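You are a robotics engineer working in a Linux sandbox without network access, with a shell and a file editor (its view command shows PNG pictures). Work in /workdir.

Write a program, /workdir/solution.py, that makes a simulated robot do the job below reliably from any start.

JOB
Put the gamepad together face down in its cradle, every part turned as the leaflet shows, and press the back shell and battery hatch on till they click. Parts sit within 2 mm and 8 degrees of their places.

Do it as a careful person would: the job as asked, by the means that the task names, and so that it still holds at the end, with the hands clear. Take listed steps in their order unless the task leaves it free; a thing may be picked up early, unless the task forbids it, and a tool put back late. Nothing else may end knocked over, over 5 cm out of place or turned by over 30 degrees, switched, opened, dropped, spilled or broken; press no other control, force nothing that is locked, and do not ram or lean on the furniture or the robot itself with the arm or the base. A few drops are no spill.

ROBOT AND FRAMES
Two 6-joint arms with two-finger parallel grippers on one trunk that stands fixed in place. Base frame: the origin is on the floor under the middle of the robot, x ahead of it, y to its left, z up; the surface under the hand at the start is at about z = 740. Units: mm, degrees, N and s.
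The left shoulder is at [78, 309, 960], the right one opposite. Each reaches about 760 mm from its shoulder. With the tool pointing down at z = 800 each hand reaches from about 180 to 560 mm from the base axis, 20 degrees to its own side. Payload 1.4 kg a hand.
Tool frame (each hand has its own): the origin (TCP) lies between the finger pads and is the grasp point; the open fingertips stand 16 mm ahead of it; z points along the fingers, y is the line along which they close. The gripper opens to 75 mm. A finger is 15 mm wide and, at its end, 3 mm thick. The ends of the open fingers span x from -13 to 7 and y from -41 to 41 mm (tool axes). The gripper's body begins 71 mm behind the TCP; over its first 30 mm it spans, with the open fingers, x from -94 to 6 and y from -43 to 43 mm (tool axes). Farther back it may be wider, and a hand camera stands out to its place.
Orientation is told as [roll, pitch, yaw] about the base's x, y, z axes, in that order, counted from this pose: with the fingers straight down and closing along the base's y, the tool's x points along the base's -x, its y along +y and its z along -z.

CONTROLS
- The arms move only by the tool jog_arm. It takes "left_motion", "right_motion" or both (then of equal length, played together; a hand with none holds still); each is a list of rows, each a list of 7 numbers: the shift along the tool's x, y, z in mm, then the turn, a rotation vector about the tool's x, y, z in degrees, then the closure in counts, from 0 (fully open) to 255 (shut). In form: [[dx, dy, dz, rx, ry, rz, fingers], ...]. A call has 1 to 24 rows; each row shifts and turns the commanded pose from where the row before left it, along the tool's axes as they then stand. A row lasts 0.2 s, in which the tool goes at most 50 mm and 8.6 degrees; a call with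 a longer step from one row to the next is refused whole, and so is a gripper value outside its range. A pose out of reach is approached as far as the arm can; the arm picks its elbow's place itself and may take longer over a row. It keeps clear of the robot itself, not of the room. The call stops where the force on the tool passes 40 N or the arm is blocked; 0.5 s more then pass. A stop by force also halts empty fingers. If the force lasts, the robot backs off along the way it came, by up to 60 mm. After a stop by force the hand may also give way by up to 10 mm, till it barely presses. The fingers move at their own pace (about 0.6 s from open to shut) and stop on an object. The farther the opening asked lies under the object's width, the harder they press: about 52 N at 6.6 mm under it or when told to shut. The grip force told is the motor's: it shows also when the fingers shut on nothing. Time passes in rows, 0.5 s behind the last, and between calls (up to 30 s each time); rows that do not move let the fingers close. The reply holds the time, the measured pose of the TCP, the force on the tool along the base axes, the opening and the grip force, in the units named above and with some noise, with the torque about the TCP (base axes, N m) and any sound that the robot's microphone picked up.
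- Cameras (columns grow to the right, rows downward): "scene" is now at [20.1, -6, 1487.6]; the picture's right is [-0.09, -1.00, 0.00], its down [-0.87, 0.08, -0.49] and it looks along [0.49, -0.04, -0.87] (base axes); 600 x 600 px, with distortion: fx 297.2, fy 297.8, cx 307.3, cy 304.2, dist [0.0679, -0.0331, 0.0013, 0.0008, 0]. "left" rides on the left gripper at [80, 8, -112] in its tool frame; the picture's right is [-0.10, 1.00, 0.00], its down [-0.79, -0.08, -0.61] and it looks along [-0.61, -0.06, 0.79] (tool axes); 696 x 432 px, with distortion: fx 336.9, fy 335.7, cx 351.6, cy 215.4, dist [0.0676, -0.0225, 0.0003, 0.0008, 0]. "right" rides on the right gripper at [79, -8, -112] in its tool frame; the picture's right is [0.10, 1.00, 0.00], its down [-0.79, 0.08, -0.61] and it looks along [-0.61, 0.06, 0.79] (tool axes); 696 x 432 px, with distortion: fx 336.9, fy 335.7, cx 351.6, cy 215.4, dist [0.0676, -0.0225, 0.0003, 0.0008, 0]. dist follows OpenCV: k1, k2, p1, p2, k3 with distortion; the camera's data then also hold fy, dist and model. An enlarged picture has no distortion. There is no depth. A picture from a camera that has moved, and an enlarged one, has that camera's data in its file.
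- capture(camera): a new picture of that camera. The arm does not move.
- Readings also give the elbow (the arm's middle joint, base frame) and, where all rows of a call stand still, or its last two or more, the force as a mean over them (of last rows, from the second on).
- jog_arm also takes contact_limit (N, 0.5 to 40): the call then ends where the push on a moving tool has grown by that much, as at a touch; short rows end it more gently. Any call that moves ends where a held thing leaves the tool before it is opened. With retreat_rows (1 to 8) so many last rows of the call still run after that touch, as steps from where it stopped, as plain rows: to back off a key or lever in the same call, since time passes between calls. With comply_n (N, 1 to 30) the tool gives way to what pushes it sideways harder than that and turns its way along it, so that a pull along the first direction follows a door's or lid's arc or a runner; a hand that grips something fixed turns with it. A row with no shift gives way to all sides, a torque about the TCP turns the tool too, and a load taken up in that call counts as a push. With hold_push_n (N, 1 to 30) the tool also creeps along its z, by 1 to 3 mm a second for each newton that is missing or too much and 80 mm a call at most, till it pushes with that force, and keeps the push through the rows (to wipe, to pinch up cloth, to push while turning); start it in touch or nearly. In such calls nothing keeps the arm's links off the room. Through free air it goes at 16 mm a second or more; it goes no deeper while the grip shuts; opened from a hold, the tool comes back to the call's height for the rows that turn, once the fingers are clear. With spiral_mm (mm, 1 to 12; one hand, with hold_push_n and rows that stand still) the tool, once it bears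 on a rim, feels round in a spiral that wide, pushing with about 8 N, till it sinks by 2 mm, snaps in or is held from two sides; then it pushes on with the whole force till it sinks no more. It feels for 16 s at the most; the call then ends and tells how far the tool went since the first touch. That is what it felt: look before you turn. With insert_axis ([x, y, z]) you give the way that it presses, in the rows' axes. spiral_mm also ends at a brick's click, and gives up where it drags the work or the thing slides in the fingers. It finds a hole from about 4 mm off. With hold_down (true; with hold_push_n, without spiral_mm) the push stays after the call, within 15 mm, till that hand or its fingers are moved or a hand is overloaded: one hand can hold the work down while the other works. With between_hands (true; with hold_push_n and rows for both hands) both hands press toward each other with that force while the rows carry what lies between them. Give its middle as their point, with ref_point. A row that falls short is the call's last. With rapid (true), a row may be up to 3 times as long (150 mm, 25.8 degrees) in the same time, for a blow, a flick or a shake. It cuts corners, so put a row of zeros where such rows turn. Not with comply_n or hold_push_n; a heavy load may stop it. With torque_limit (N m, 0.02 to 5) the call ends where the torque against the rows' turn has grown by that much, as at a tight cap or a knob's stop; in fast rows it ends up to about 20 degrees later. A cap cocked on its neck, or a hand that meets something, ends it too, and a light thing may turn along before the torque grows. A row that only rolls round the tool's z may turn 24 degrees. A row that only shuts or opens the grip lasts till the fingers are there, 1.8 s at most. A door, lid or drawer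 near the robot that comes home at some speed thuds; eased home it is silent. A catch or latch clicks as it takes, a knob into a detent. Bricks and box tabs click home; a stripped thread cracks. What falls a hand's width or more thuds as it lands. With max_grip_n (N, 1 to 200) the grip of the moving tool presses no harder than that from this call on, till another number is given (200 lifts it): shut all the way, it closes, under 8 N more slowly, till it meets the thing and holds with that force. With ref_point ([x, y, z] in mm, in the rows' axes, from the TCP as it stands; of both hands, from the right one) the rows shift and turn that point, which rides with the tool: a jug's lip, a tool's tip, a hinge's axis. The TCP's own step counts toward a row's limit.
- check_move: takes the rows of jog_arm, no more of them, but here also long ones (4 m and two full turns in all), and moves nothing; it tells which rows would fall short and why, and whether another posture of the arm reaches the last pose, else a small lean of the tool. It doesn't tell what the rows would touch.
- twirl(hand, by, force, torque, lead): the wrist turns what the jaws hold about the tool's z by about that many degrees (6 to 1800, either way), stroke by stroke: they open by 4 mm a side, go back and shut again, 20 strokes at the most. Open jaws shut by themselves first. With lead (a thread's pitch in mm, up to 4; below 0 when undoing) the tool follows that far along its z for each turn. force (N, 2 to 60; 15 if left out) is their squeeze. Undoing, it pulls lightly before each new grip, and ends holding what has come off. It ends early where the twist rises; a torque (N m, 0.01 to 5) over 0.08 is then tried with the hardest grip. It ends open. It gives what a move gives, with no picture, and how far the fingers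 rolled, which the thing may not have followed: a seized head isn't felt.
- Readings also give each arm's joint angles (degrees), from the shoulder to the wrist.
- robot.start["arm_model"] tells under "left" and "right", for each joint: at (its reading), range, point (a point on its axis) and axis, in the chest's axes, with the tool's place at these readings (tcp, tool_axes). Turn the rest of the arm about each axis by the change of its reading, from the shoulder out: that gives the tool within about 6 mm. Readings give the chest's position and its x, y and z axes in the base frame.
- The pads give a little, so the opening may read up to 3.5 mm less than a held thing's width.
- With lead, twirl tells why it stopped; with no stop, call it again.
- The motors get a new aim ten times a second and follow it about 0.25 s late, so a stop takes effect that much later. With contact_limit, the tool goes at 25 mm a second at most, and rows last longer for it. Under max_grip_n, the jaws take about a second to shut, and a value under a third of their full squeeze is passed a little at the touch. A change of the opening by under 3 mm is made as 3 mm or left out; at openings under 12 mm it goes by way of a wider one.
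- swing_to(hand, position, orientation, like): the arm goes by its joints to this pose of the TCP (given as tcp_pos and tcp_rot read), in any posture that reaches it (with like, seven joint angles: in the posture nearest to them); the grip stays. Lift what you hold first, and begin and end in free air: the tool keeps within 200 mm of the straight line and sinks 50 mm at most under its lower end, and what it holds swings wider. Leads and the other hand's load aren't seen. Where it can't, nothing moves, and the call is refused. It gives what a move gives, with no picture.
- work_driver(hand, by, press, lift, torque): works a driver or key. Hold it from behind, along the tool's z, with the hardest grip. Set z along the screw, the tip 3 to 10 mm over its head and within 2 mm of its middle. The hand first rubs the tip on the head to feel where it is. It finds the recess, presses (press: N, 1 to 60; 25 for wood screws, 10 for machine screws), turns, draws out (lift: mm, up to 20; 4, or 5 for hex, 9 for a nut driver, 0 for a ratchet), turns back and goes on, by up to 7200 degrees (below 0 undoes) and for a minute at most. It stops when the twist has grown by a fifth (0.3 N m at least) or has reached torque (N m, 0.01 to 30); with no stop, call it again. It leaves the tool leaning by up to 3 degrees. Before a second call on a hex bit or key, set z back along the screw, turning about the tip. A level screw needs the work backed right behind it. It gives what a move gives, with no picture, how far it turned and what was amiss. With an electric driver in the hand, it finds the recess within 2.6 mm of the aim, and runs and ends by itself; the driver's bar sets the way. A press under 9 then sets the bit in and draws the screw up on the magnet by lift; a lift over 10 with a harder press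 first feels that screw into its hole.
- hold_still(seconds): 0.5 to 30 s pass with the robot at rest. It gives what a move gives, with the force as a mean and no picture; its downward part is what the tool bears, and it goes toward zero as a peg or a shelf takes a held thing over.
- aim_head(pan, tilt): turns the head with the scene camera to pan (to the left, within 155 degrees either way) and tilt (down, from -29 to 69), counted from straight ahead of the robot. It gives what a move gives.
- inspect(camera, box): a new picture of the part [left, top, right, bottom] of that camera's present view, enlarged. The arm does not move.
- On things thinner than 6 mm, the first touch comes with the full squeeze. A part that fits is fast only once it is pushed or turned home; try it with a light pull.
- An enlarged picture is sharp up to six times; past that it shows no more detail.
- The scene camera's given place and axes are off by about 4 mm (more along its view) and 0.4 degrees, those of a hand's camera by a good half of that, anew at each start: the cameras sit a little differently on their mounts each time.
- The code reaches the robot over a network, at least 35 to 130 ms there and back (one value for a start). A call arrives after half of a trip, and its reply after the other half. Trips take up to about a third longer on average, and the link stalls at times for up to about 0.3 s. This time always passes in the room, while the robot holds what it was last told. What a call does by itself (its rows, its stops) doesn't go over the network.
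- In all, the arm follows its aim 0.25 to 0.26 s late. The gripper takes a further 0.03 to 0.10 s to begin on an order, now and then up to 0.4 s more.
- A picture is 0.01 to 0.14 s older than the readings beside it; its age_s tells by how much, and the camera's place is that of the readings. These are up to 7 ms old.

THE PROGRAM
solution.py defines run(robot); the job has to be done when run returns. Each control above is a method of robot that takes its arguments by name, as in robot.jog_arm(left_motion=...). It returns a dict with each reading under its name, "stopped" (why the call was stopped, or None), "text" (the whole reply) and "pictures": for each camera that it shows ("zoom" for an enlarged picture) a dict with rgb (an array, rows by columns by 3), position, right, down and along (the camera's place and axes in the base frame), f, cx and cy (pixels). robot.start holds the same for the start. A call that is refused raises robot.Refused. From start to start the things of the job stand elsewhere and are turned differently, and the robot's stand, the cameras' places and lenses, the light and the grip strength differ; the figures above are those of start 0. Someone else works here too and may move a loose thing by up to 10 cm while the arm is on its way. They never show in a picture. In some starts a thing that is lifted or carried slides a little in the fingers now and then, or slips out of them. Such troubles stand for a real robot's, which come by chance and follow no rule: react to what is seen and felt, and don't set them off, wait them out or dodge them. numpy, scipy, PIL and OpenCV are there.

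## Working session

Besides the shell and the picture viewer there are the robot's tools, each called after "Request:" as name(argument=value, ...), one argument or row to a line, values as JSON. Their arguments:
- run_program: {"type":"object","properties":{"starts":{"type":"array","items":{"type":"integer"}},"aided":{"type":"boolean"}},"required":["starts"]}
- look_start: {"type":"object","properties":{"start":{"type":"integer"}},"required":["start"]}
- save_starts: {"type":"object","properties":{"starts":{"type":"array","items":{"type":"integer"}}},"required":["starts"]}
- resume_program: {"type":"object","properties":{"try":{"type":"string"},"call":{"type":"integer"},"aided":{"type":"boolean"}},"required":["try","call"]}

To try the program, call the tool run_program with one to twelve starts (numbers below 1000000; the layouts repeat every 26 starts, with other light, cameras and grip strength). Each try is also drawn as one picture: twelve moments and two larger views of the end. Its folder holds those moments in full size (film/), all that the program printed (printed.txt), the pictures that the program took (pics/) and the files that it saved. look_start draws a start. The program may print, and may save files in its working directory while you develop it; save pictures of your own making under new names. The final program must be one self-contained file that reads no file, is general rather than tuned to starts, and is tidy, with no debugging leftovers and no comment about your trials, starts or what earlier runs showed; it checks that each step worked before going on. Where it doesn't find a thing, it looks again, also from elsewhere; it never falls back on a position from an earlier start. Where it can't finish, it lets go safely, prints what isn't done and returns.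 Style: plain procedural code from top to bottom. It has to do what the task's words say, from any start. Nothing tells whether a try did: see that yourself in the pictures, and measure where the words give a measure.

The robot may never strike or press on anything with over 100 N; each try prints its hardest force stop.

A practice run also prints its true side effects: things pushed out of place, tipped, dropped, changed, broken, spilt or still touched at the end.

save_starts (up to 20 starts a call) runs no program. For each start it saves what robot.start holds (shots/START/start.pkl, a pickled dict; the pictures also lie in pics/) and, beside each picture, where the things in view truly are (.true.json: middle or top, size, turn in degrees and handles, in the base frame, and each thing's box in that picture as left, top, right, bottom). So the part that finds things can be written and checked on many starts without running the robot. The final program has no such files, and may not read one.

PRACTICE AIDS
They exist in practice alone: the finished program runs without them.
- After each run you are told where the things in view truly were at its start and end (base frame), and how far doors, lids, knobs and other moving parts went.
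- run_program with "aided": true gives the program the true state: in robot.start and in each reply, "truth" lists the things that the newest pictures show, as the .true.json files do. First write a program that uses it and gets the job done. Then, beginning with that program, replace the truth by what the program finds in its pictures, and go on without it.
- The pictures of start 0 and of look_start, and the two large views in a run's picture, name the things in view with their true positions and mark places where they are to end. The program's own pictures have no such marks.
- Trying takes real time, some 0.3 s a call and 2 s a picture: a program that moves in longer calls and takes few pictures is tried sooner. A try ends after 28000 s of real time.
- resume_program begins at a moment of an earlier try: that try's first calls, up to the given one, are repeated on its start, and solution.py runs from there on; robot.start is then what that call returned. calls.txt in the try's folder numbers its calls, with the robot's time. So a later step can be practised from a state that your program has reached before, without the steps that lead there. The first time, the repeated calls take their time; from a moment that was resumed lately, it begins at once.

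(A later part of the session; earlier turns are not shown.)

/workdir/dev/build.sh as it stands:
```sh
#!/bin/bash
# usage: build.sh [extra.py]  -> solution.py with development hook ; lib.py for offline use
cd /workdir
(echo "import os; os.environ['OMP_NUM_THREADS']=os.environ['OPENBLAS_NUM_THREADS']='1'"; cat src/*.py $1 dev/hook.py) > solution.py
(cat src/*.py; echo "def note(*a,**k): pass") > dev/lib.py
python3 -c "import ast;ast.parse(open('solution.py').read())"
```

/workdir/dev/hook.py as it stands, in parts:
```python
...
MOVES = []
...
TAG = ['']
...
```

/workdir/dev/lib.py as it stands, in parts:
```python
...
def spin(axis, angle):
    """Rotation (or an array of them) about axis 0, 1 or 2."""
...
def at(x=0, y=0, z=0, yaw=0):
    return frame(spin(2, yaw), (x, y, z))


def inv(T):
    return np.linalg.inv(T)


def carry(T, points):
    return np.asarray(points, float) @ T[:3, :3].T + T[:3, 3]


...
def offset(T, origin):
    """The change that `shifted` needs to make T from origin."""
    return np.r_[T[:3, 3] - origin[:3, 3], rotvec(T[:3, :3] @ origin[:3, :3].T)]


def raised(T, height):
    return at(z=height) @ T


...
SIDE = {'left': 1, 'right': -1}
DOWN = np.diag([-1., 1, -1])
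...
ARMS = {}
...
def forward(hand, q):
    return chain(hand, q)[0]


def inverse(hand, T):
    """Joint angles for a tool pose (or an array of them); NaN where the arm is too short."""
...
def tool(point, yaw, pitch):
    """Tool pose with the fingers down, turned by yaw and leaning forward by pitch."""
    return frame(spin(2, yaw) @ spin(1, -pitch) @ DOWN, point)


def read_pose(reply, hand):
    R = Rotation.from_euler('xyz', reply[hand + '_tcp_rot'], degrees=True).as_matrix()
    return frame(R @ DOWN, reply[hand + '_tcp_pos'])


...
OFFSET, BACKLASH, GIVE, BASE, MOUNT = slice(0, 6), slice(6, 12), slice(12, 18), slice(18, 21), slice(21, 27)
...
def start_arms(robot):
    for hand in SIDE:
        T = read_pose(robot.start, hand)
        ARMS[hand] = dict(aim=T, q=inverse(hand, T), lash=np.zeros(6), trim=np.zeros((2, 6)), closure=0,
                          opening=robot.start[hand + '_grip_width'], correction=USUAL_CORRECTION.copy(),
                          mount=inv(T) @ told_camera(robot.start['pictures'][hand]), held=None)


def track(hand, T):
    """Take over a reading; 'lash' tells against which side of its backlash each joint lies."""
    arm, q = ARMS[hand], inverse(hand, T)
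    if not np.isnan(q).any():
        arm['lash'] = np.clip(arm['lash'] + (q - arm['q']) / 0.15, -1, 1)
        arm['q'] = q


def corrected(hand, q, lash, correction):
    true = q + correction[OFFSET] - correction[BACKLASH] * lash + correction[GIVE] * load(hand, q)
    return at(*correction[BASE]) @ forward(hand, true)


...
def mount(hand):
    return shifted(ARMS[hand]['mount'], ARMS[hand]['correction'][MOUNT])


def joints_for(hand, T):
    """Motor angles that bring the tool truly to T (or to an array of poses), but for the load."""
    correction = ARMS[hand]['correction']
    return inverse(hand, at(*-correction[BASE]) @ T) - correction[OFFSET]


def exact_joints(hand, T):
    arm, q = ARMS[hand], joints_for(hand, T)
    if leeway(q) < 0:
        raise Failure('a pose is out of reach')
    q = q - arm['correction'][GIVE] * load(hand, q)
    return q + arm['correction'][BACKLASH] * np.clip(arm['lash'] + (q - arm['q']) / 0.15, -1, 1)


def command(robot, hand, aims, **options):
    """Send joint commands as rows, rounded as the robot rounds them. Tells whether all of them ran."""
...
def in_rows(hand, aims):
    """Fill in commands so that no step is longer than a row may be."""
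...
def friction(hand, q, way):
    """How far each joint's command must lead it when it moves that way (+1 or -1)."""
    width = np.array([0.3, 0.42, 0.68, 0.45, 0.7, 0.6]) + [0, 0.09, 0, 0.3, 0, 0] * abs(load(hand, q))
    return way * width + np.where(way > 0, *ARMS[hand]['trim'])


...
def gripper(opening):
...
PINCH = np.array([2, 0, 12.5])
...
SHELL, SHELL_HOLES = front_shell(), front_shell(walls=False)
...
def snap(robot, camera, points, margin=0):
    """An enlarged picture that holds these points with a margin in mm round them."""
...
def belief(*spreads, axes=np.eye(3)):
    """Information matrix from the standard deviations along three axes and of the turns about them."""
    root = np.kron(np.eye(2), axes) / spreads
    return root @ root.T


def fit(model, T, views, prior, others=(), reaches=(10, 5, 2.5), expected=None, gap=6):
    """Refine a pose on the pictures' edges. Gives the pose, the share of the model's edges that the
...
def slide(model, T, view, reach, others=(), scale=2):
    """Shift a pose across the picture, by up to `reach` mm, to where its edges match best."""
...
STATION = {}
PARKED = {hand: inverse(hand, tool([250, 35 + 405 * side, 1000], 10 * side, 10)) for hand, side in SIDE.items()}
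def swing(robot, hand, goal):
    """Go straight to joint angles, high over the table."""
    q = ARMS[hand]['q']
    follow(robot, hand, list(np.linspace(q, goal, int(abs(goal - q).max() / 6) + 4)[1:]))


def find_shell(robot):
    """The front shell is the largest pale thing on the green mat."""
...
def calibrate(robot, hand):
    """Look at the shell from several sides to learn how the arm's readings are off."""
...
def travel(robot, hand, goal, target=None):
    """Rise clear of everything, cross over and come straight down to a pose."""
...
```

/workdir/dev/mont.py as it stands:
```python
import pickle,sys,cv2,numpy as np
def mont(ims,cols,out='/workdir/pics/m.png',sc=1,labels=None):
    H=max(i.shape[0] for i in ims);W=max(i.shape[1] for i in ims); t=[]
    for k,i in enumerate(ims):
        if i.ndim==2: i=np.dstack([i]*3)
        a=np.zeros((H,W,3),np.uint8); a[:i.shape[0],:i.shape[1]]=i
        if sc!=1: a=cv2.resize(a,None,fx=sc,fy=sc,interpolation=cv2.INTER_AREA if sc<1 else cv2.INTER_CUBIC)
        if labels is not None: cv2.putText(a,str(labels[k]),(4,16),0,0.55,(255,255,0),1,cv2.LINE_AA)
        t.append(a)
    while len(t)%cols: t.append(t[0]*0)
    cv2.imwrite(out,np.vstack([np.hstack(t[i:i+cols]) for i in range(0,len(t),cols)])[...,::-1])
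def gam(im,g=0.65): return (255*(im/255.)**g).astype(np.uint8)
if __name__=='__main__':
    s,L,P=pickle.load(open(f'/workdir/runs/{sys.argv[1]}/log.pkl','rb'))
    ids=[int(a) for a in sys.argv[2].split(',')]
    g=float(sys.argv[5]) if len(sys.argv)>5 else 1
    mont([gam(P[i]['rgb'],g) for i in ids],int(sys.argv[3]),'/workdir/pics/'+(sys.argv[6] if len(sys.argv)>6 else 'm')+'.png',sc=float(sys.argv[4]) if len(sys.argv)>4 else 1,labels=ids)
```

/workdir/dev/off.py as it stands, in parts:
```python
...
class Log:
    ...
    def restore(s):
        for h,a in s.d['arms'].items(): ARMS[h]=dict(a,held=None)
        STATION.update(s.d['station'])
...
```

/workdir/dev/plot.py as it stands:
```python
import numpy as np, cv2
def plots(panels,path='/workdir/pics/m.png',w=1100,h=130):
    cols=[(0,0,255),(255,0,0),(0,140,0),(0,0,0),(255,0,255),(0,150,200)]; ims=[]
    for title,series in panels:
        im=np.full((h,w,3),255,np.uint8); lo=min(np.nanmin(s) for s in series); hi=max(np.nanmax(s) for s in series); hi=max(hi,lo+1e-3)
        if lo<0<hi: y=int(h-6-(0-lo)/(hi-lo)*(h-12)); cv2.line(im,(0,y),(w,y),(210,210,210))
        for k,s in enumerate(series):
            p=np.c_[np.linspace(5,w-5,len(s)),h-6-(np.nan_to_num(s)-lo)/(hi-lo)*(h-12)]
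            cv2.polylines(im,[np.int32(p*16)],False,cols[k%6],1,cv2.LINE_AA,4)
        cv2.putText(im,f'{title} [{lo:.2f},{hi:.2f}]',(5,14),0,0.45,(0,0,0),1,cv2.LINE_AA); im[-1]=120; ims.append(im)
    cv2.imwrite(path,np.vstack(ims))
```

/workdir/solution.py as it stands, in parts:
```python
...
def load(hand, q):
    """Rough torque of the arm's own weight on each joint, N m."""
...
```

View /workdir/pics/m.png

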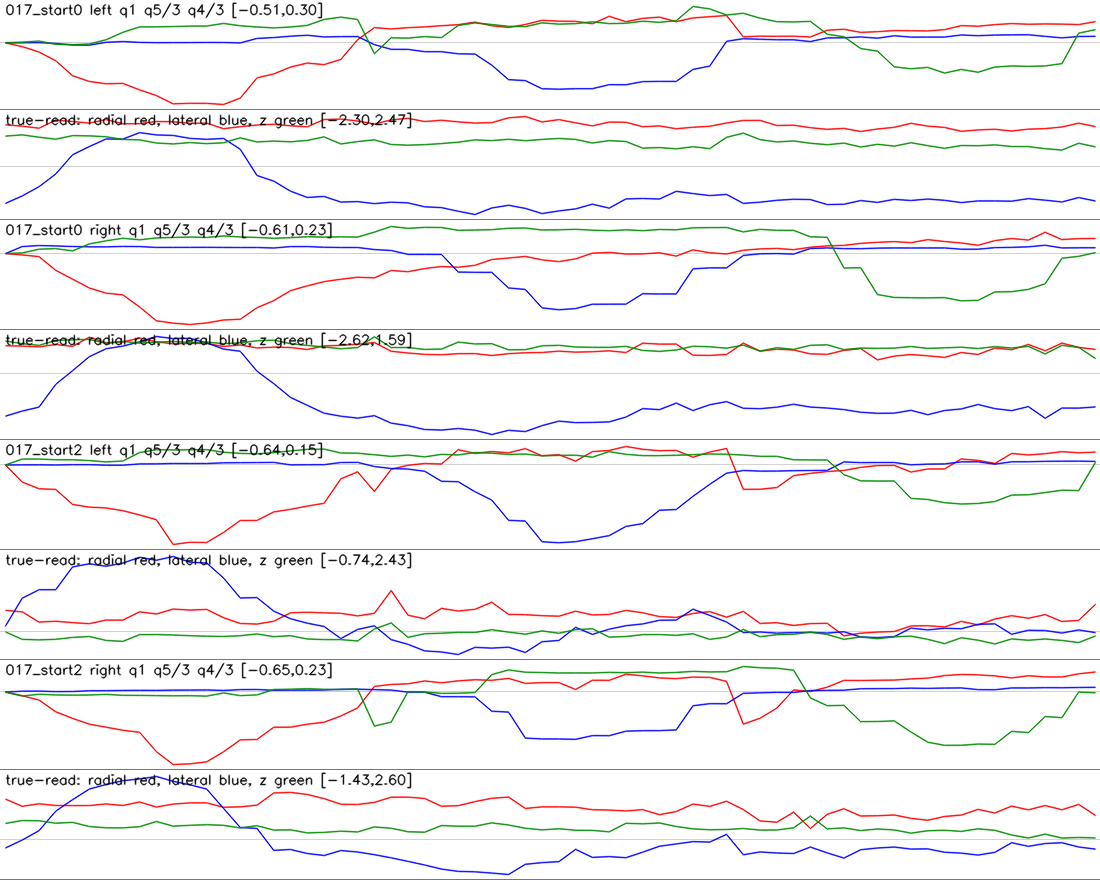

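```bash
cd /workdir/dev; cat > an19.py <<'E'
from off import *
for run,sl in (('020',slice(0,None)),('019_start0',slice(0,120)),('019_start0',slice(120,None)),('018',slice(0,150))):
    L=Log(run); M=[m for m in L.d['moves'] if m['tag']][sl]; L.restore()
    A=np.array([m['aims'][-1] for m in M]); Q=np.array([m['q'] for m in M]); R=spin(2,Q[0,0])
    F=np.c_[np.array([m['force'] for m in M])@R,np.array([m['moment'] for m in M])@R]
    X=np.c_[A-Q,np.ones(len(A))]; c=np.linalg.lstsq(X,F,rcond=None)[0]
    print(run,'F sd',F.std(0),'res',(F-X@c).std(0)); print(c.T)
E
python3 an19.py
```

```text
020 F sd [2.11 0.56 0.74 0.03 0.03 0.02] res [1.96 0.52 0.66 0.02 0.02 0.02]
[[ 5.67  1.75  2.76  2.55 -1.86  0.69 -7.3 ]
 [-2.19  0.23 -0.1  -0.14  0.81 -0.38 -0.46]
 [ 1.54  1.27  1.17  0.87 -0.47 -0.68 -0.86]
 [ 0.12  0.    0.    0.01 -0.06 -0.01  0.06]
 [ 0.08 -0.05 -0.04 -0.03 -0.03  0.03  0.04]
 [-0.01  0.    0.01  0.02 -0.01  0.    0.05]]
019_start0 F sd [6.11 0.66 1.43 0.07 0.05 0.05] res [3.81 0.44 0.92 0.02 0.03 0.02]
[[-0.61 -2.77  4.57  1.36 -0.34  0.1  -1.4 ]
 [-1.52 -0.04  0.03 -0.11 -0.02 -0.1  -0.08]
 [-0.07  0.8   1.53  0.05 -0.06  0.09 -0.36]
 [-0.    0.    0.    0.01  0.09 -0.02  0.  ]
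 [-0.    0.01 -0.01 -0.08  0.   -0.   -0.01]
 [-0.01  0.    0.    0.01  0.02  0.09  0.  ]]
019_start0 F sd [4.21 0.85 1.85 0.08 0.05 0.05] res [1.23 0.5  0.53 0.02 0.03 0.02]
[[-0.23 -2.36  4.12  0.35  0.14 -0.05 -0.7 ]
 [-1.88 -0.03  0.09  0.23  0.02 -0.15  0.01]
 [ 0.02  1.37  1.5  -0.03  0.01 -0.18 -0.1 ]
 [-0.01  0.    0.    0.    0.11 -0.01  0.01]
 [-0.    0.   -0.   -0.09 -0.    0.   -0.01]
 [-0.   -0.   -0.   -0.01  0.01  0.09 -0.  ]]
018 F sd [4.95 0.44 1.17 0.02 0.04 0.02] res [3.42 0.43 0.87 0.02 0.03 0.02]
[[-8.69 -6.95  5.07  5.17  8.28  7.51 -1.42]
 [ 0.51 -0.11  0.11  0.17  1.4   0.03  0.04]
 [-1.51  0.12  1.7   0.72  1.5   2.51 -0.55]
 [ 0.06 -0.01 -0.01 -0.    0.11 -0.2   0.01]
 [-0.11 -0.02 -0.   -0.05  0.06  0.11 -0.01]
 [-0.09  0.    0.01  0.01  0.05  0.24 -0.  ]]
```

```bash
cd /workdir
cat > dev/r6.py <<'E'
def run(robot):
    start_arms(robot); rng=np.random.default_rng(1)
    for hand in SIDE: swing(robot, hand, PARKED[hand])
    find_shell(robot); hand='left'
    calibrate(robot, hand)
    p=carry(STATION['cradle'],[0,40*SIDE[hand],45]); bearing=np.degrees(np.arctan2(p[1]-300*SIDE[hand],p[0]-60))
    for pitch in range(0,40,2):
        T0=tool(p,bearing+20,pitch)
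        if joints_for(hand,T0)[2]>58: break
    travel(robot,hand,T0); base=exact_joints(hand,T0); W=np.array([0.5,1.4,0.7,0.5,0.7,0.6]); W[1]=friction(hand,base,np.ones(6))[1]
    for v in range(6):
        for k in range(16):
            x=joints_for(hand,at(*rng.uniform(-2,2,3))@T0); TAG[0]=f'v{v}'
            if v==0: amp=np.linspace(2.2,0.7,12)*(-1)**np.arange(12)
            if v==1: amp=np.linspace(2.6,1.0,22)*(-1)**np.arange(22)
            if v==2: amp=np.repeat(np.linspace(1.5,0.8,11)*(-1)**np.arange(11),2)
            if v==3: amp=np.linspace(1.7,0.7,16)*(-1)**np.arange(16)
            if v==4: amp=np.linspace(2.2,0.7,12)*(-1)**np.arange(12)
            S=W*([1,1,-1,1,-1,1] if v==4 else 1)
            if v<5: command(robot,hand,[x+amp[0]*S*0.3]+[x+a*S for a in amp]+[x],rapid=True)
            else:
                d=np.array([1,2,2,2,2,2.])
                for y in (x-d,x+friction(hand,x,np.ones(6))):
                    T=forward(hand,y); q0=ARMS[hand]['q']; r=robot.swing_to(hand=hand,position=T[:3,3].tolist(),orientation=Rotation.from_matrix(T[:3,:3]@DOWN).as_euler('xyz',degrees=True).tolist()); track(hand,read_pose(r,hand))
                MOVES.append(dict(call=CALLS[0],hand=hand,q0=q0,aims=np.array([x]),q=ARMS[hand]['q'],tag=TAG[0],pose=read_pose(r,hand),aim=forward(hand,x),t=r['t']))
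            snap(robot,hand,carry(STATION['cradle'],[0,30*SIDE[hand],0]),30)
E
dev/build.sh dev/r6.py
cat > dev/an20.py <<'E'
from off import *
for run in sys.argv[1:]:
  L=Log(run); M=[m for m in L.d['moves'] if m['tag']]; L.restore(); V={v['call']:v['n'] for v in L.views if 'q' in v}
  print(run,M[0]['q'],ARMS['left']['correction'][BACKLASH])
  for tag in sorted({m['tag'] for m in M}):
    D=[];X=[];S=[m for m in M if m['tag']==tag and m['call']+1 in V]
    for m in S:
        hand=m['hand']; v=L[V[m['call']+1]]; T0=corrected(hand,v['q'],0,ARMS[hand]['correction']); v['pose']=T0@mount(hand); v['blockers']=[(gripper(75),T0)]
        T,_=slide(SHELL,STATION['cradle'],v,5,(),2)
        T,s,_=fit(SHELL,T,[v],belief(2,2,2,.3,.3,.3),(),(6,4,2.5),STATION['cradle'])
        Tt=STATION['cradle']@inv(T)@T0; R=spin(2,v['q'][0]); G=corrected(hand,m['aims'][-1],0,ARMS[hand]['correction'])
        D.append((carry(Tt,PINCH)-carry(G,PINCH))@R); X.append((carry(T0,PINCH)-carry(G,PINCH))@R)
    D=np.array(D);X=np.array(X); A=np.array([m['aims'][-1]-m['q'] for m in S])
    print(tag,'true sd',D.std(0),'mean',D.mean(0),'read sd',X.std(0),'mean',X.mean(0),'q sd',A.std(0),'dt',round((S[-1]['t']-S[0]['t'])/(len(S)-1),1))
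E
```

```text
(no output)
```

Request:
run_program(
  starts=[0,2],
)

```text
start 0: the program ran to its end; ended at 427 s after 234 calls; force stops 0; side effects: none; picture: runs/021_start0/film.png
truly, at the start (base frame, mm): pad button middle [373.0, 71.0, 757.0], turned -142.0 degrees; pad button middle [369.0, 248.0, 757.0], turned 126.0 degrees; pad button middle [615.0, 226.0, 757.0], turned 110.0 degrees; home button middle [534.0, -22.0, 757.0], turned 8.0 degrees; pad button middle [505.0, 213.0, 757.0], turned -83.0 degrees; large contact pad middle [550.0, 195.0, 759.0], turned -82.0 degrees; shoulder button middle [637.0, 255.0, 756.0], turned -3.0 degrees; rumble motor middle [397.0, -165.0, 758.0], turned -80.0 degrees; menu button middle [434.0, 247.0, 757.0], turned 6.0 degrees; large contact pad middle [550.0, 125.0, 759.0], turned -102.0 degrees; shoulder button middle [603.0, 88.0, 756.0], turned 79.0 degrees; rumble motor middle [377.0, -230.0, 758.0], turned -138.0 degrees; direction pad middle [510.0, 254.0, 757.0], turned 42.0 degrees; small contact pad middle [615.0, 165.0, 759.0], turned -98.0 degrees; gamepad circuit board middle [600.0, -65.0, 760.0], turned -86.0 degrees; penlight cell middle [444.0, -201.0, 760.0], turned 96.0 degrees
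truly, at the end (base frame, mm): pad button middle [373.0, 71.0, 757.0], turned -142.0 degrees; pad button middle [369.0, 248.0, 757.0], turned 126.0 degrees; home button middle [534.0, -22.0, 757.0], turned 8.0 degrees; large contact pad middle [550.0, 195.0, 759.0], turned -82.0 degrees; shoulder button middle [637.0, 255.0, 756.0], turned -3.0 degrees; rumble motor middle [397.0, -165.0, 758.0], turned -80.0 degrees; large contact pad middle [550.0, 125.0, 759.0], turned -102.0 degrees; shoulder button middle [603.0, 88.0, 756.0], turned 79.0 degrees; rumble motor middle [377.0, -230.0, 758.0], turned -138.0 degrees; small contact pad middle [615.0, 165.0, 759.0], turned -98.0 degrees; gamepad circuit board middle [600.0, -65.0, 760.0], turned -86.0 degrees; penlight cell middle [444.0, -201.0, 760.0], turned 96.0 degrees; penlight cell middle [539.0, -167.0, 757.0], turned -120.0 degrees; gamepad back shell middle [583.0, -319.0, 760.0], turned -46.0 degrees; battery hatch middle [432.0, -320.0, 758.0], turned 35.0 degrees; gamepad front shell middle [452.0, -30.0, 767.0], turned -90.0 degrees
real 482 cpu 10

start 2: the program ran to its end; ended at 439 s after 234 calls; force stops 0; side effects: none; picture: runs/021_start2/film.png
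truly, at the start (base frame, mm): pad button middle [243.0, 246.0, 747.0], turned 119.0 degrees; pad button middle [282.0, 138.0, 757.0], turned 91.0 degrees; pad button middle [406.0, 256.0, 757.0], turned -1.0 degrees; home button middle [464.0, 154.0, 757.0], turned 130.0 degrees; pad button middle [430.0, 122.0, 757.0], turned 1.0 degrees; menu button middle [312.0, 352.0, 757.0], turned 51.0 degrees; large contact pad middle [450.0, 295.0, 759.0], turned -82.0 degrees; shoulder button middle [442.0, 26.0, 756.0], turned 80.0 degrees; rumble motor middle [273.0, -152.0, 758.0], turned 5.0 degrees; menu button middle [457.0, 351.0, 757.0], turned -67.0 degrees; large contact pad middle [450.0, 225.0, 759.0], turned -102.0 degrees; shoulder button middle [495.0, 204.0, 756.0], turned 83.0 degrees; rumble motor middle [472.0, -148.0, 758.0], turned 105.0 degrees; direction pad middle [395.0, 338.0, 757.0], turned 22.0 degrees; small contact pad middle [515.0, 265.0, 759.0], turned -98.0 degrees; gamepad circuit board middle [500.0, 35.0, 760.0], turned -86.0 degrees
truly, at the end (base frame, mm): pad button middle [243.0, 246.0, 747.0], turned 119.0 degrees; pad button middle [282.0, 138.0, 757.0], turned 91.0 degrees; pad button middle [406.0, 256.0, 757.0], turned -1.0 degrees; home button middle [464.0, 154.0, 757.0], turned 130.0 degrees; pad button middle [430.0, 122.0, 757.0], turned 1.0 degrees; menu button middle [312.0, 352.0, 757.0], turned 51.0 degrees; large contact pad middle [450.0, 295.0, 759.0], turned -82.0 degrees; shoulder button middle [442.0, 26.0, 756.0], turned 80.0 degrees; rumble motor middle [273.0, -152.0, 758.0], turned 5.0 degrees; menu button middle [457.0, 351.0, 757.0], turned -67.0 degrees; large contact pad middle [450.0, 225.0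, 759.0], turned -102.0 degrees; shoulder button middle [495.0, 204.0, 756.0], turned 83.0 degrees; rumble motor middle [472.0, -148.0, 758.0], turned 105.0 degrees; direction pad middle [395.0, 338.0, 757.0], turned 22.0 degrees; small contact pad middle [515.0, 265.0, 759.0], turned -98.0 degrees; gamepad circuit board middle [500.0, 35.0, 760.0], turned -86.0 degrees
real 487 cpu 10
```

```bash
cd /workdir/dev; python3 an20.py 021_start0 021_start2; tail -3 ../runs/021_start0/notes.txt
```

```text
021_start0 [-34.89  57.56  59.11  50.41  87.16 -22.88] [ 0.13  0.06  0.08  0.02  0.06 -0.02]
v0 true sd [1.31 0.6  2.3 ] mean [-1.49  0.84 -5.03] read sd [1.27 0.35 2.13] mean [-2.46 -0.02 -4.94] q sd [0.04 0.26 0.36 0.18 0.04 0.05] dt 3.5
v1 true sd [1.19 0.49 2.28] mean [-0.53  0.58 -3.18] read sd [1.15 0.45 2.12] mean [-1.59  0.   -3.21] q sd [0.05 0.22 0.28 0.16 0.04 0.04] dt 5.5
v2 true sd [1.1  0.52 1.63] mean [-0.79 -0.08 -2.61] read sd [1.07 0.54 1.56] mean [-1.95  0.01 -2.78] q sd [0.05 0.14 0.21 0.14 0.04 0.06] dt 5.5
v3 true sd [1.58 0.65 3.42] mean [-0.21  0.09 -2.32] read sd [1.56 0.4  3.2 ] mean [-1.24 -0.23 -2.44] q sd [0.05 0.35 0.25 0.13 0.04 0.06] dt 4.3
v4 true sd [0.85 0.59 1.81] mean [-1.17  1.89 -4.95] read sd [0.85 0.43 1.64] mean [-2.23  0.92 -4.85] q sd [0.05 0.25 0.24 0.13 0.08 0.08] dt 3.5
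v5 true sd [1.41 0.33 2.15] mean [ 0.72 -1.63 -0.74] read sd [1.28 0.31 1.93] mean [-1.2  -0.54 -2.2 ] q sd [0.05 0.17 0.31 0.2  0.1  0.07] dt 1.7
021_start2 [-30.12  35.76  98.38  41.6   90.85 -17.68] [0.16 0.07 0.06 0.1  0.17 0.08]
v0 true sd [1.98 1.29 1.51] mean [-1.73 -0.03 -2.93] read sd [1.88 0.77 1.4 ] mean [-2.04 -0.93 -1.89] q sd [0.12 0.19 0.32 0.22 0.07 0.19] dt 3.6
v1 true sd [1.83 0.88 1.96] mean [-2.25 -0.48 -2.13] read sd [1.82 0.87 1.85] mean [-2.49 -0.94 -1.23] q sd [0.14 0.28 0.43 0.29 0.05 0.13] dt 5.6
v2 true sd [2.25 0.76 1.81] mean [-1.58  0.15 -1.6 ] read sd [2.2  0.6  1.66] mean [-2.14 -0.67 -0.74] q sd [0.09 0.24 0.45 0.27 0.06 0.09] dt 5.6
v3 true sd [1.96 0.69 2.09] mean [-1.81  0.07 -2.66] read sd [2.03 0.55 1.92] mean [-2.15 -0.76 -1.66] q sd [0.09 0.19 0.32 0.16 0.05 0.11] dt 4.4
v4 true sd [1.33 0.63 1.28] mean [-1.93  0.89 -4.12] read sd [1.35 0.48 1.19] mean [-2.28 -0.21 -2.95] q sd [0.09 0.19 0.26 0.16 0.07 0.1 ] dt 3.6
v5 true sd [0.56 0.33 0.21] mean [-0.24  0.41 -1.13] read sd [0.56 0.29 0.21] mean [-2.32  0.12 -1.37] q sd [0.06 0.13 0.22 0.13 0.07 0.1 ] dt 1.9
c25 again left #10 support=0.65 off=[-0.22 -0.17 -0.46 -0.06 0.01 -0.18]
c25 again left #11 support=0.69 off=[-0.19 -0.41 0.99 -0.05 -0.06 0.08]
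c25 calibrated left correction=[-0.03 0.32 0.07 2.26 -0.95 3.51 0.13 0.06 0.08 0.02 0.06 -0.02 0 -0.01 0 0.07 -0.05 0 8.2 -2.14 -0.53 -2.4 -0.94 2.04 -0.08 -0.04 -0.14] rms=[0.9 2.6 1.72 1.08 0.59 1.68]
```

```bash
cd /workdir/dev; cat > an21.py <<'E'
from off import *
from plot import plots
P=[]
for run in sys.argv[1:]:
    L=Log(run); M=[m for m in L.d['moves'] if m['tag']]; L.restore()
    A=np.array([m['aims'][-1] for m in M]); Q=np.array([m['q'] for m in M]); R=spin(2,Q[0,0])
    X=np.array([offset(m['pose'],m['aim']) for m in M]); X=np.c_[X[:,:3]@R,X[:,3:]@R]; D=Q-A
    P+=[('xyz',list(X[:,:3].T)),('J2 3 4',list(D[:,1:4].T)),('J1 5 6',list(D[:,[0,4,5]].T))]
    T=np.array([m['aim'][:3,3] for m in M]); dT=np.diff(T,axis=0)@R
    for k in range(6):
        s=slice(16*k+1,16*k+16); Z=np.c_[dT[16*k:16*k+15],np.ones(15)]; c=np.linalg.lstsq(Z,X[s,:3],rcond=None)[0]; print(k,(X[s,:3]-Z@c).std(0),np.diag(c))
plots(P,h=130)
E
python3 an21.py 021_start0 021_start2
```

```text
0 [1.14 0.2  2.  ] [-0.21 -0.19 -0.01]
1 [1.02 0.33 2.05] [ 0.13  0.05 -0.24]
2 [0.86 0.41 0.98] [ 0.35  0.05 -0.17]
3 [1.07 0.32 1.92] [ 0.22 -0.17  0.66]
4 [0.69 0.33 1.12] [ 0.19 -0.12  0.03]
5 [1.05 0.2  1.63] [ 0.09 -0.03 -0.41]
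0 [1.77 0.8  1.38] [ 0.27 -0.12 -0.12]
1 [1.57 0.88 1.66] [ 0.24 -0.17 -0.11]
2 [2.09 0.59 1.46] [0.78 0.04 0.56]
3 [1.48 0.57 1.56] [ 1.02 -0.26 -0.33]
4 [1.19 0.37 1.16] [-0.26  0.19 -0.08]
5 [0.65 0.24 0.25] [ 0.02 -0.09 -0.05]
```

View /workdir/pics/m.png

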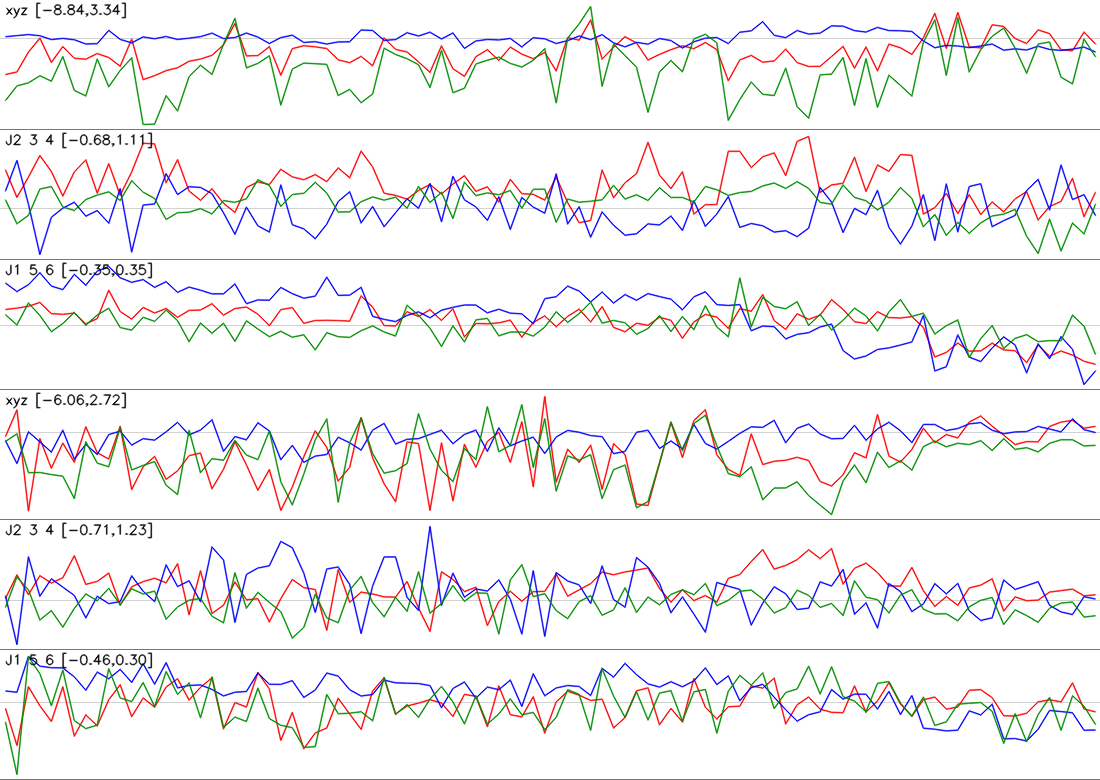

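```bash
cd /workdir; sed -n '/^def run/,$p' runs/010_start0/solution.py | head -50; head -c 2500 runs/010_start0/printed.txt; sed -n '/^def run/,$p' runs/009_start0/solution.py | head -40;  head -c 1500 runs/009_start0/printed.txt
```

```text
def run(robot):
    rng=np.random.default_rng(int(abs(robot.start['right_tcp_pos'][1])*10))
    DB=np.array([.4,1.1,.6,.45,.65,.65])
    try:
        for h in SIDE: Q[h]=qread(robot.start,h); C[h]=ik(h,pose_of(robot.start,h))
        for k in range(2):
            base={}
            for h in SIDE:
                while True:
                    p=np.array([rng.uniform(380,500),SIDE[h]*rng.uniform(150,300),rng.uniform(825,850)])
                    az=np.degrees(np.arctan2(p[1]-300*SIDE[h],p[0]-60))
                    T=tool(p,az+rng.uniform(-50,50),rng.uniform(5,25)); q=ik(h,T)
                    if q is not None and q[2]>45 and np.all(q>LO+8) and np.all(q<HI-8): break
                base[h]=q
            both(robot,base,'big',settle=2)
            d={h:rng.choice([-1,1],6) for h in SIDE}
            for n in (1,4,14):
                for i in range(5):
                    seq(robot,{h:[base[h]-d[h]*(DB*2+1)*f for f in [.5,1,1]+list(np.arange(n)[::-1]/n)+[0]] for h in SIDE},f'rep{n}',True)
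            for i in range(8):
                seq(robot,{h:[base[h]+d[h]*.05*i-d[h]*(DB*2+1)*f for f in [.5,1,1]+list(np.arange(4)[::-1]/4)+[0]] for h in SIDE},f'shift',True)
            top={h:C[h].copy() for h in SIDE}
            for f in (.3,.6,.9,1.2,1.5,1.2,.9,.6,.3,.9,1.5,.3,1):
                seq(robot,{h:[top[h]-d[h]*DB*f]*2 for h in SIDE},f'in{f}')
            for i in range(6):
                seq(robot,{h:[base[h]+d[h]*DB*f*(-1)**j for j,f in enumerate(np.r_[np.linspace(2.2,.7,16),0,0])] for h in SIDE},f'dith',True)
            for i in range(6):
                seq(robot,{h:[base[h]+d[h]*DB*f*(-1)**(j//2) for j,f in enumerate(np.r_[np.linspace(1.7,.7,22),0,0])] for h in SIDE},f'dith2',True)
            for a in (1,1.2,1.4,1.6,1.8,2,2.2):
                seq(robot,{h:[base[h]+d[h]*DB*f for f in (a,0,0)] for h in SIDE},f'pulse{a}',True)
    finally:
        pickle.dump(D,open('log.pkl','wb'))
def run(robot):
    rng=np.random.default_rng(int(abs(robot.start['right_tcp_pos'][1])*10))
    DB=np.array([.4,1.1,.6,.45,.65,.65])
    try:
        for h in SIDE: Q[h]=qread(robot.start,h); C[h]=ik(h,pose_of(robot.start,h))
        for k in range(2):
            base={}
            for h in SIDE:
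                while True:
                    p=np.array([rng.uniform(380,500),SIDE[h]*rng.uniform(150,300),rng.uniform(825,850)])
                    az=np.degrees(np.arctan2(p[1]-300*SIDE[h],p[0]-60))
                    T=tool(p,az+rng.uniform(-50,50),rng.uniform(5,25)); q=ik(h,T)
                    if q is not None and q[2]>45 and np.all(q>LO+8) and np.all(q<HI-8): break
                base[h]=q
            both(robot,base,'big',settle=2)
            d={h:rng.choice([-1,1],6) for h in SIDE}
            for n in (1,4,14):
                for i in range(5):
                    seq(robot,{h:[base[h]-d[h]*(DB*2+1)*f for f in [.5,1,1]+list(np.arange(n)[::-1]/n)+[0]] for h in SIDE},f'rep{n}')
            for i in range(8):
                seq(robot,{h:[base[h]+d[h]*.05*i-d[h]*(DB*2+1)*f for f in [.5,1,1]+list(np.arange(4)[::-1]/4)+[0]] for h in SIDE},f'shift')
            top={h:C[h].copy() for h in SIDE}
            for f in (.3,.6,.9,1.2,1.5,1.2,.9,.6,.3,.9,1.5,.3,1):
                seq(robot,{h:[top[h]-d[h]*DB*f]*2 for h in SIDE},f'in{f}')
            for i in range(6):
                seq(robot,{h:[base[h]+d[h]*DB*f*(-1)**j for j,f in enumerate(np.r_[np.linspace(2.2,.7,16),0,0])] for h in SIDE},f'dith',True)
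            for i in range(6):
                seq(robot,{h:[base[h]+d[h]*DB*f*(-1)**(j//2) for j,f in enumerate(np.r_[np.linspace(1.7,.7,22),0,0])] for h in SIDE},f'dith2',True)
            for a in (1,1.2,1.4,1.6,1.8,2,2.2):
                seq(robot,{h:[base[h]+d[h]*DB*f for f in (a,0,0)] for h in SIDE},f'pulse{a}',True)
    finally:
        pickle.dump(D,open('log.pkl','wb'))
Traceback (most recent call last):
  File "solution.py", line 129, in run
    seq(robot,{h:[base[h]-d[h]*(DB*2+1)*f for f in [.5,1,1]+list(np.arange(n)[::-1]/n)+[0]] for h in SIDE},f'rep{n}')
    ~~~^^^^^^^^^^^^^^^^^^^^^^^^^^^^^^^^^^^^^^^^^^^^^^^^^^^^^^^^^^^^^^^^^^^^^^^^^^^^^^^^^^^^^^^^^^^^^^^^^^^^^^^^^^^^^^
  File "solution.py", line 107, in seq
    r=robot.jog_arm(left_motion=rows['left'],right_motion=rows['right'],rapid=rapid)
Refused: row 4 steps farther than a row can; nothing moved
```

```bash
cd /workdir; sed -n '/^def seq/,/^def run/p' runs/010_start0/solution.py | head -20; cd dev; cat > an22.py <<'E'
import pickle,numpy as np
np.set_printoptions(precision=2,suppress=True,linewidth=200)
D=pickle.load(open('/workdir/runs/010_start0/log.pkl','rb')); print(len(D),type(D[5]),D[5] if len(str(D[5]))<1500 else str(D[5])[:1500])
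E
python3 an22.py
```

```text
def seq(robot,qs,tag,rapid=False):
    rows={}
    for h in SIDE:
        Ts=[fk(h,q) for q in [C[h]]+list(qs[h])]; rows[h]=[rowof(a,b,0) for a,b in zip(Ts,Ts[1:])]
    r=robot.jog_arm(left_motion=rows['left'],right_motion=rows['right'],rapid=rapid)
    if r['stopped'] or 'out of reach' in r['text']: raise RuntimeError(r['text'])
    for h in SIDE:
        q=qread(r,h); D.append(dict(h=h,tag=tag,c0=C[h].copy(),c=qs[h][-1].copy(),q0=Q[h].copy(),q=q,r=strip(r))); C[h]=qs[h][-1].copy(); Q[h]=q
def run(robot):
224 <class 'dict'> {'h': 'right', 'tag': 'rep1', 'c0': array([  8.07,  28.32,  98.79,  43.24,  83.3 , -34.46]), 'c': array([  8.07,  28.32,  98.79,  43.24,  83.3 , -34.46]), 'q0': array([  8.51,  29.7 ,  99.38,  43.88,  82.79, -35.3 ]), 'q': array([  8.41,  30.01,  99.23,  44.12,  82.71, -35.17]), 'r': {'stopped': None, 'text': "t: 7.0\nleft_tcp_pos: [434.0, 223.4, 839.0]\nleft_tcp_rot: [0.3, -18.0, -6.3]\nleft_force: [-1.0, 1.6, 2.8]\nleft_moment: [0.01, -0.06, 0.05]\nleft_grip_width: 75.0\nleft_grip_force: 0.0\nleft_joint angles: [11.8, 24.0, 0.0, 108.1, 29.9, 92.0, 5.2]\nleft_elbow: [185.0, 273.9, 1200.7]\nright_tcp_pos: [428.6, -249.6, 835.4]\nright_tcp_rot: [2.1, -9.6, 43.8]\nright_force: [0.0, 0.8, -3.5]\nright_moment: [0.05, 0.04, 0.08]\nright_grip_width: 75.0\nright_grip_force: 0.0\nright_joint angles: [8.4, 30.0, 0.0, 99.2, 44.1, 82.7, -35.2]\nright_elbow: [210.0, -278.0, 1189.0]\nleft joints allow a turn about the tool's z of: [130.0, -110.0]\nright joints allow a turn about the tool's z of: [160.0, -80.0]\nchest position: [0.1, -0.1, 960.1]\nchest axes: [[1.0, 0.0, 0.0], [0.0, 1.0, 0.0], [0.0, 0.0, 1.0]]\nhead pan, tilt: [-5.3, 60.8]", 't': 7.0, 'left_tcp_pos': [434.0, 223.4, 839.0], 'left_tcp_rot': [0.3, -18.0, -6.3], 'left_force':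 [-1.0, 1.6, 2.8], 'left_moment': [0.01, -0.06, 0.05], 'left_grip_width': 75.0, 'left_grip_force': 0.0, 'left_joint angles': [11.8, 24.0, 0.0, 108.1, 29.9, 92.0, 5.2], 'left_elbow': [185.0, 273.9, 1200.7], 'right_tcp_pos': [428.6, -249.6, 835.4], 'right_tc
```

```bash
cd /workdir/dev; cat > an22.py <<'E'
import pickle,numpy as np
np.set_printoptions(precision=2,suppress=True,linewidth=200)
D=pickle.load(open('/workdir/runs/010_start0/log.pkl','rb'))
for half in (D[:112],D[112:]):
  for h in ('left','right'):
    print(h,[d['c'] for d in half if d['h']==h][1])
    for tag in ('rep1','rep4','rep14','shift','dith','dith2'):
        S=[d for d in half if d['h']==h and d['tag']==tag]
        X=np.array([d['c']-d['q'] for d in S])[1:]; print('  ',tag,X.mean(0),X.std(0))
E
python3 an22.py
```

```text
left [-12.17  25.03 108.77  30.35  88.67  -4.67]
   rep1 [-0.32  1.08  0.54  0.53  0.71  0.66] [0.05 0.05 0.07 0.07 0.06 0.07]
   rep4 [-0.39  1.06  0.58  0.46  0.62  0.66] [0.08 0.06 0.06 0.06 0.04 0.1 ]
   rep14 [-0.18  1.27  0.35  0.5   0.83  0.76] [0.11 0.08 0.1  0.09 0.13 0.15]
   shift [-0.13  1.37  0.43  0.49  0.84  1.  ] [0.07 0.13 0.2  0.17 0.08 0.14]
   dith [ 0.38  0.07 -0.15 -0.52  0.1   0.48] [0.02 0.09 0.07 0.06 0.04 0.04]
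   dith2 [ 0.44  0.17 -0.07 -0.42  0.16  0.51] [0.03 0.02 0.1  0.05 0.02 0.05]
right [  8.07  28.32  98.79  43.24  83.3  -34.46]
   rep1 [-0.34 -1.54 -0.76 -0.72  0.64  0.63] [0.08 0.15 0.23 0.11 0.04 0.08]
   rep4 [-0.5  -1.3  -1.01 -0.66  0.56  0.52] [0.05 0.12 0.14 0.07 0.05 0.02]
   rep14 [-0.59 -1.26 -0.96 -0.56  0.42  0.42] [0.06 0.14 0.23 0.09 0.07 0.07]
   shift [-0.59 -1.25 -1.1  -0.55  0.43  0.44] [0.06 0.13 0.17 0.13 0.08 0.06]
   dith [-0.12  0.16 -0.49 -0.18 -0.16 -0.11] [0.04 0.06 0.05 0.16 0.03 0.06]
   dith2 [ 0.03 -0.12 -0.25 -0.31 -0.02  0.03] [0.03 0.09 0.13 0.04 0.05 0.01]
left [ -5.01  24.1  111.8   23.9   76.6  -32.2 ]
   rep1 [0.1  1.49 0.2  0.35 0.89 0.16] [0.05 0.08 0.12 0.11 0.06 0.06]
   rep4 [0.21 1.52 0.15 0.44 1.   0.2 ] [0.03 0.06 0.08 0.09 0.13 0.1 ]
   rep14 [0.17 1.47 0.19 0.44 0.82 0.2 ] [0.07 0.07 0.06 0.06 0.14 0.07]
   shift [0.19 1.36 0.37 0.31 0.88 0.14] [0.06 0.1  0.12 0.1  0.04 0.1 ]
   dith [ 0.4   0.04 -0.23 -0.38  0.01  0.49] [0.03 0.05 0.04 0.03 0.01 0.11]
   dith2 [ 0.21 -0.14  0.12 -0.43  0.03  0.27] [0.04 0.07 0.15 0.08 0.01 0.05]
right [ 13.97  20.17 113.53  33.89  98.15  32.82]
   rep1 [-0.34 -1.33  0.67  0.18  0.74  0.76] [0.1  0.14 0.14 0.09 0.12 0.07]
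   rep4 [-0.43 -1.06  0.51  0.32  0.58  0.71] [0.09 0.08 0.09 0.03 0.08 0.03]
   rep14 [-0.6  -1.21  0.48  0.16  0.58  0.42] [0.08 0.09 0.12 0.15 0.04 0.1 ]
   shift [-0.93 -1.19  0.4   0.1   0.32  0.23] [0.08 0.13 0.15 0.09 0.13 0.06]
   dith [-0.55 -0.12 -0.3  -0.41 -0.28 -0.6 ] [0.03 0.04 0.03 0.05 0.03 0.04]
   dith2 [-0.6  -0.19 -0.42 -0.28 -0.5  -0.52] [0.03 0.05 0.13 0.14 0.04 0.03]
```

```bash
cd /workdir; cat > dev/r7.py <<'E'
def run(robot):
    start_arms(robot); rng=np.random.default_rng(1)
    for hand in SIDE: swing(robot, hand, PARKED[hand])
    hand='left'; stretched=robot.start['right_tcp_pos'][0]>0 and abs(robot.start['right_tcp_pos'][1]+156)<1
    T0=raised(forward(hand,np.array([-35,55,62,55,88,-20.]) if stretched else np.array([-30,33,98,42,90,-18.])),40); base=inverse(hand,T0)
    swing(robot,hand,base); W=np.array([0.5,1.2,0.7,0.5,0.7,0.6]); d=np.array([1,2,2,2,2,2.])
    for mode in ('dither','direct','slow'):
      for target in ('same','tiny','rand'):
        for wait in (0,1):
          if wait and target=='tiny': continue
          for k in range(14):
            x=inverse(hand,at(*rng.uniform(-1,1,3)*dict(same=0,tiny=0.2,rand=2)[target])@T0); TAG[0]=f'{mode} {target} {wait}'
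            if wait: time.sleep(rng.uniform(0,0.2))
            if mode=='dither':
                amp=np.linspace(2.2,0.7,12)*(-1)**np.arange(12)
                command(robot,hand,[x+amp[0]*W*0.3]+[x+a*W for a in amp]+[x],rapid=True)
            else: command(robot,hand,in_rows(hand,[x-s*(d+W) for s in ([.5,1,1,.5,0] if mode=='direct' else [.5,1,1,.7,.45,.3,.2,.12,.06,.02,0])]))
E
dev/build.sh dev/r7.py
```

```text
(no output)
```

Request:
run_program(
  starts=[0,2],
)

```text
start 0: the program ran to its end; ended at 566 s after 213 calls; force stops 0; side effects: none; picture: runs/022_start0/film.png
truly, at the start (base frame, mm): pad button middle [373.0, 71.0, 757.0], turned -142.0 degrees; pad button middle [369.0, 248.0, 757.0], turned 126.0 degrees; pad button middle [615.0, 226.0, 757.0], turned 110.0 degrees; home button middle [534.0, -22.0, 757.0], turned 8.0 degrees; pad button middle [505.0, 213.0, 757.0], turned -83.0 degrees; large contact pad middle [550.0, 195.0, 759.0], turned -82.0 degrees; shoulder button middle [637.0, 255.0, 756.0], turned -3.0 degrees; rumble motor middle [397.0, -165.0, 758.0], turned -80.0 degrees; menu button middle [434.0, 247.0, 757.0], turned 6.0 degrees; large contact pad middle [550.0, 125.0, 759.0], turned -102.0 degrees; shoulder button middle [603.0, 88.0, 756.0], turned 79.0 degrees; rumble motor middle [377.0, -230.0, 758.0], turned -138.0 degrees; direction pad middle [510.0, 254.0, 757.0], turned 42.0 degrees; small contact pad middle [615.0, 165.0, 759.0], turned -98.0 degrees; gamepad circuit board middle [600.0, -65.0, 760.0], turned -86.0 degrees; penlight cell middle [444.0, -201.0, 760.0], turned 96.0 degrees
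truly, at the end (base frame, mm): pad button middle [373.0, 71.0, 757.0], turned -142.0 degrees; pad button middle [369.0, 248.0, 757.0], turned 126.0 degrees; home button middle [534.0, -22.0, 757.0], turned 8.0 degrees; pad button middle [505.0, 213.0, 757.0], turned -83.0 degrees; menu button middle [679.0, 92.0, 747.0], turned 84.0 degrees; large contact pad middle [550.0, 195.0, 759.0], turned -82.0 degrees; shoulder button middle [637.0, 255.0, 756.0], turned -3.0 degrees; rumble motor middle [397.0, -165.0, 758.0], turned -80.0 degrees; large contact pad middle [550.0, 125.0, 759.0], turned -102.0 degrees; shoulder button middle [603.0, 88.0, 756.0], turned 79.0 degrees; rumble motor middle [377.0, -230.0, 758.0], turned -138.0 degrees; small contact pad middle [615.0, 165.0, 759.0], turned -98.0 degrees; gamepad circuit board middle [600.0, -65.0, 760.0], turned -86.0 degrees; penlight cell middle [444.0, -201.0, 760.0], turned 96.0 degrees; penlight cell middle [539.0, -167.0, 757.0], turned -120.0 degrees; gamepad back shell middle [583.0, -319.0, 760.0], turned -46.0 degrees
real 386 cpu 3

start 2: the program ran to its end; ended at 576 s after 213 calls; force stops 0; side effects: none; picture: runs/022_start2/film.png
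truly, at the start (base frame, mm): pad button middle [243.0, 246.0, 747.0], turned 119.0 degrees; pad button middle [282.0, 138.0, 757.0], turned 91.0 degrees; pad button middle [406.0, 256.0, 757.0], turned -1.0 degrees; home button middle [464.0, 154.0, 757.0], turned 130.0 degrees; pad button middle [430.0, 122.0, 757.0], turned 1.0 degrees; menu button middle [312.0, 352.0, 757.0], turned 51.0 degrees; large contact pad middle [450.0, 295.0, 759.0], turned -82.0 degrees; shoulder button middle [442.0, 26.0, 756.0], turned 80.0 degrees; rumble motor middle [273.0, -152.0, 758.0], turned 5.0 degrees; menu button middle [457.0, 351.0, 757.0], turned -67.0 degrees; large contact pad middle [450.0, 225.0, 759.0], turned -102.0 degrees; shoulder button middle [495.0, 204.0, 756.0], turned 83.0 degrees; rumble motor middle [472.0, -148.0, 758.0], turned 105.0 degrees; direction pad middle [395.0, 338.0, 757.0], turned 22.0 degrees; small contact pad middle [515.0, 265.0, 759.0], turned -98.0 degrees; gamepad circuit board middle [500.0, 35.0, 760.0], turned -86.0 degrees
truly, at the end (base frame, mm): pad button middle [243.0, 246.0, 747.0], turned 119.0 degrees; pad button middle [282.0, 138.0, 757.0], turned 91.0 degrees; pad button middle [406.0, 256.0, 757.0], turned -1.0 degrees; home button middle [464.0, 154.0, 757.0], turned 130.0 degrees; pad button middle [430.0, 122.0, 757.0], turned 1.0 degrees; menu button middle [312.0, 352.0, 757.0], turned 51.0 degrees; large contact pad middle [450.0, 295.0, 759.0], turned -82.0 degrees; shoulder button middle [442.0, 26.0, 756.0], turned 80.0 degrees; rumble motor middle [273.0, -152.0, 758.0], turned 5.0 degrees; menu button middle [457.0, 351.0, 757.0], turned -67.0 degrees; large contact pad middle [450.0, 225.0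, 759.0], turned -102.0 degrees; shoulder button middle [495.0, 204.0, 756.0], turned 83.0 degrees; rumble motor middle [472.0, -148.0, 758.0], turned 105.0 degrees; direction pad middle [395.0, 338.0, 757.0], turned 22.0 degrees; small contact pad middle [515.0, 265.0, 759.0], turned -98.0 degrees; gamepad circuit board middle [500.0, 35.0, 760.0], turned -86.0 degrees
real 383 cpu 3
```

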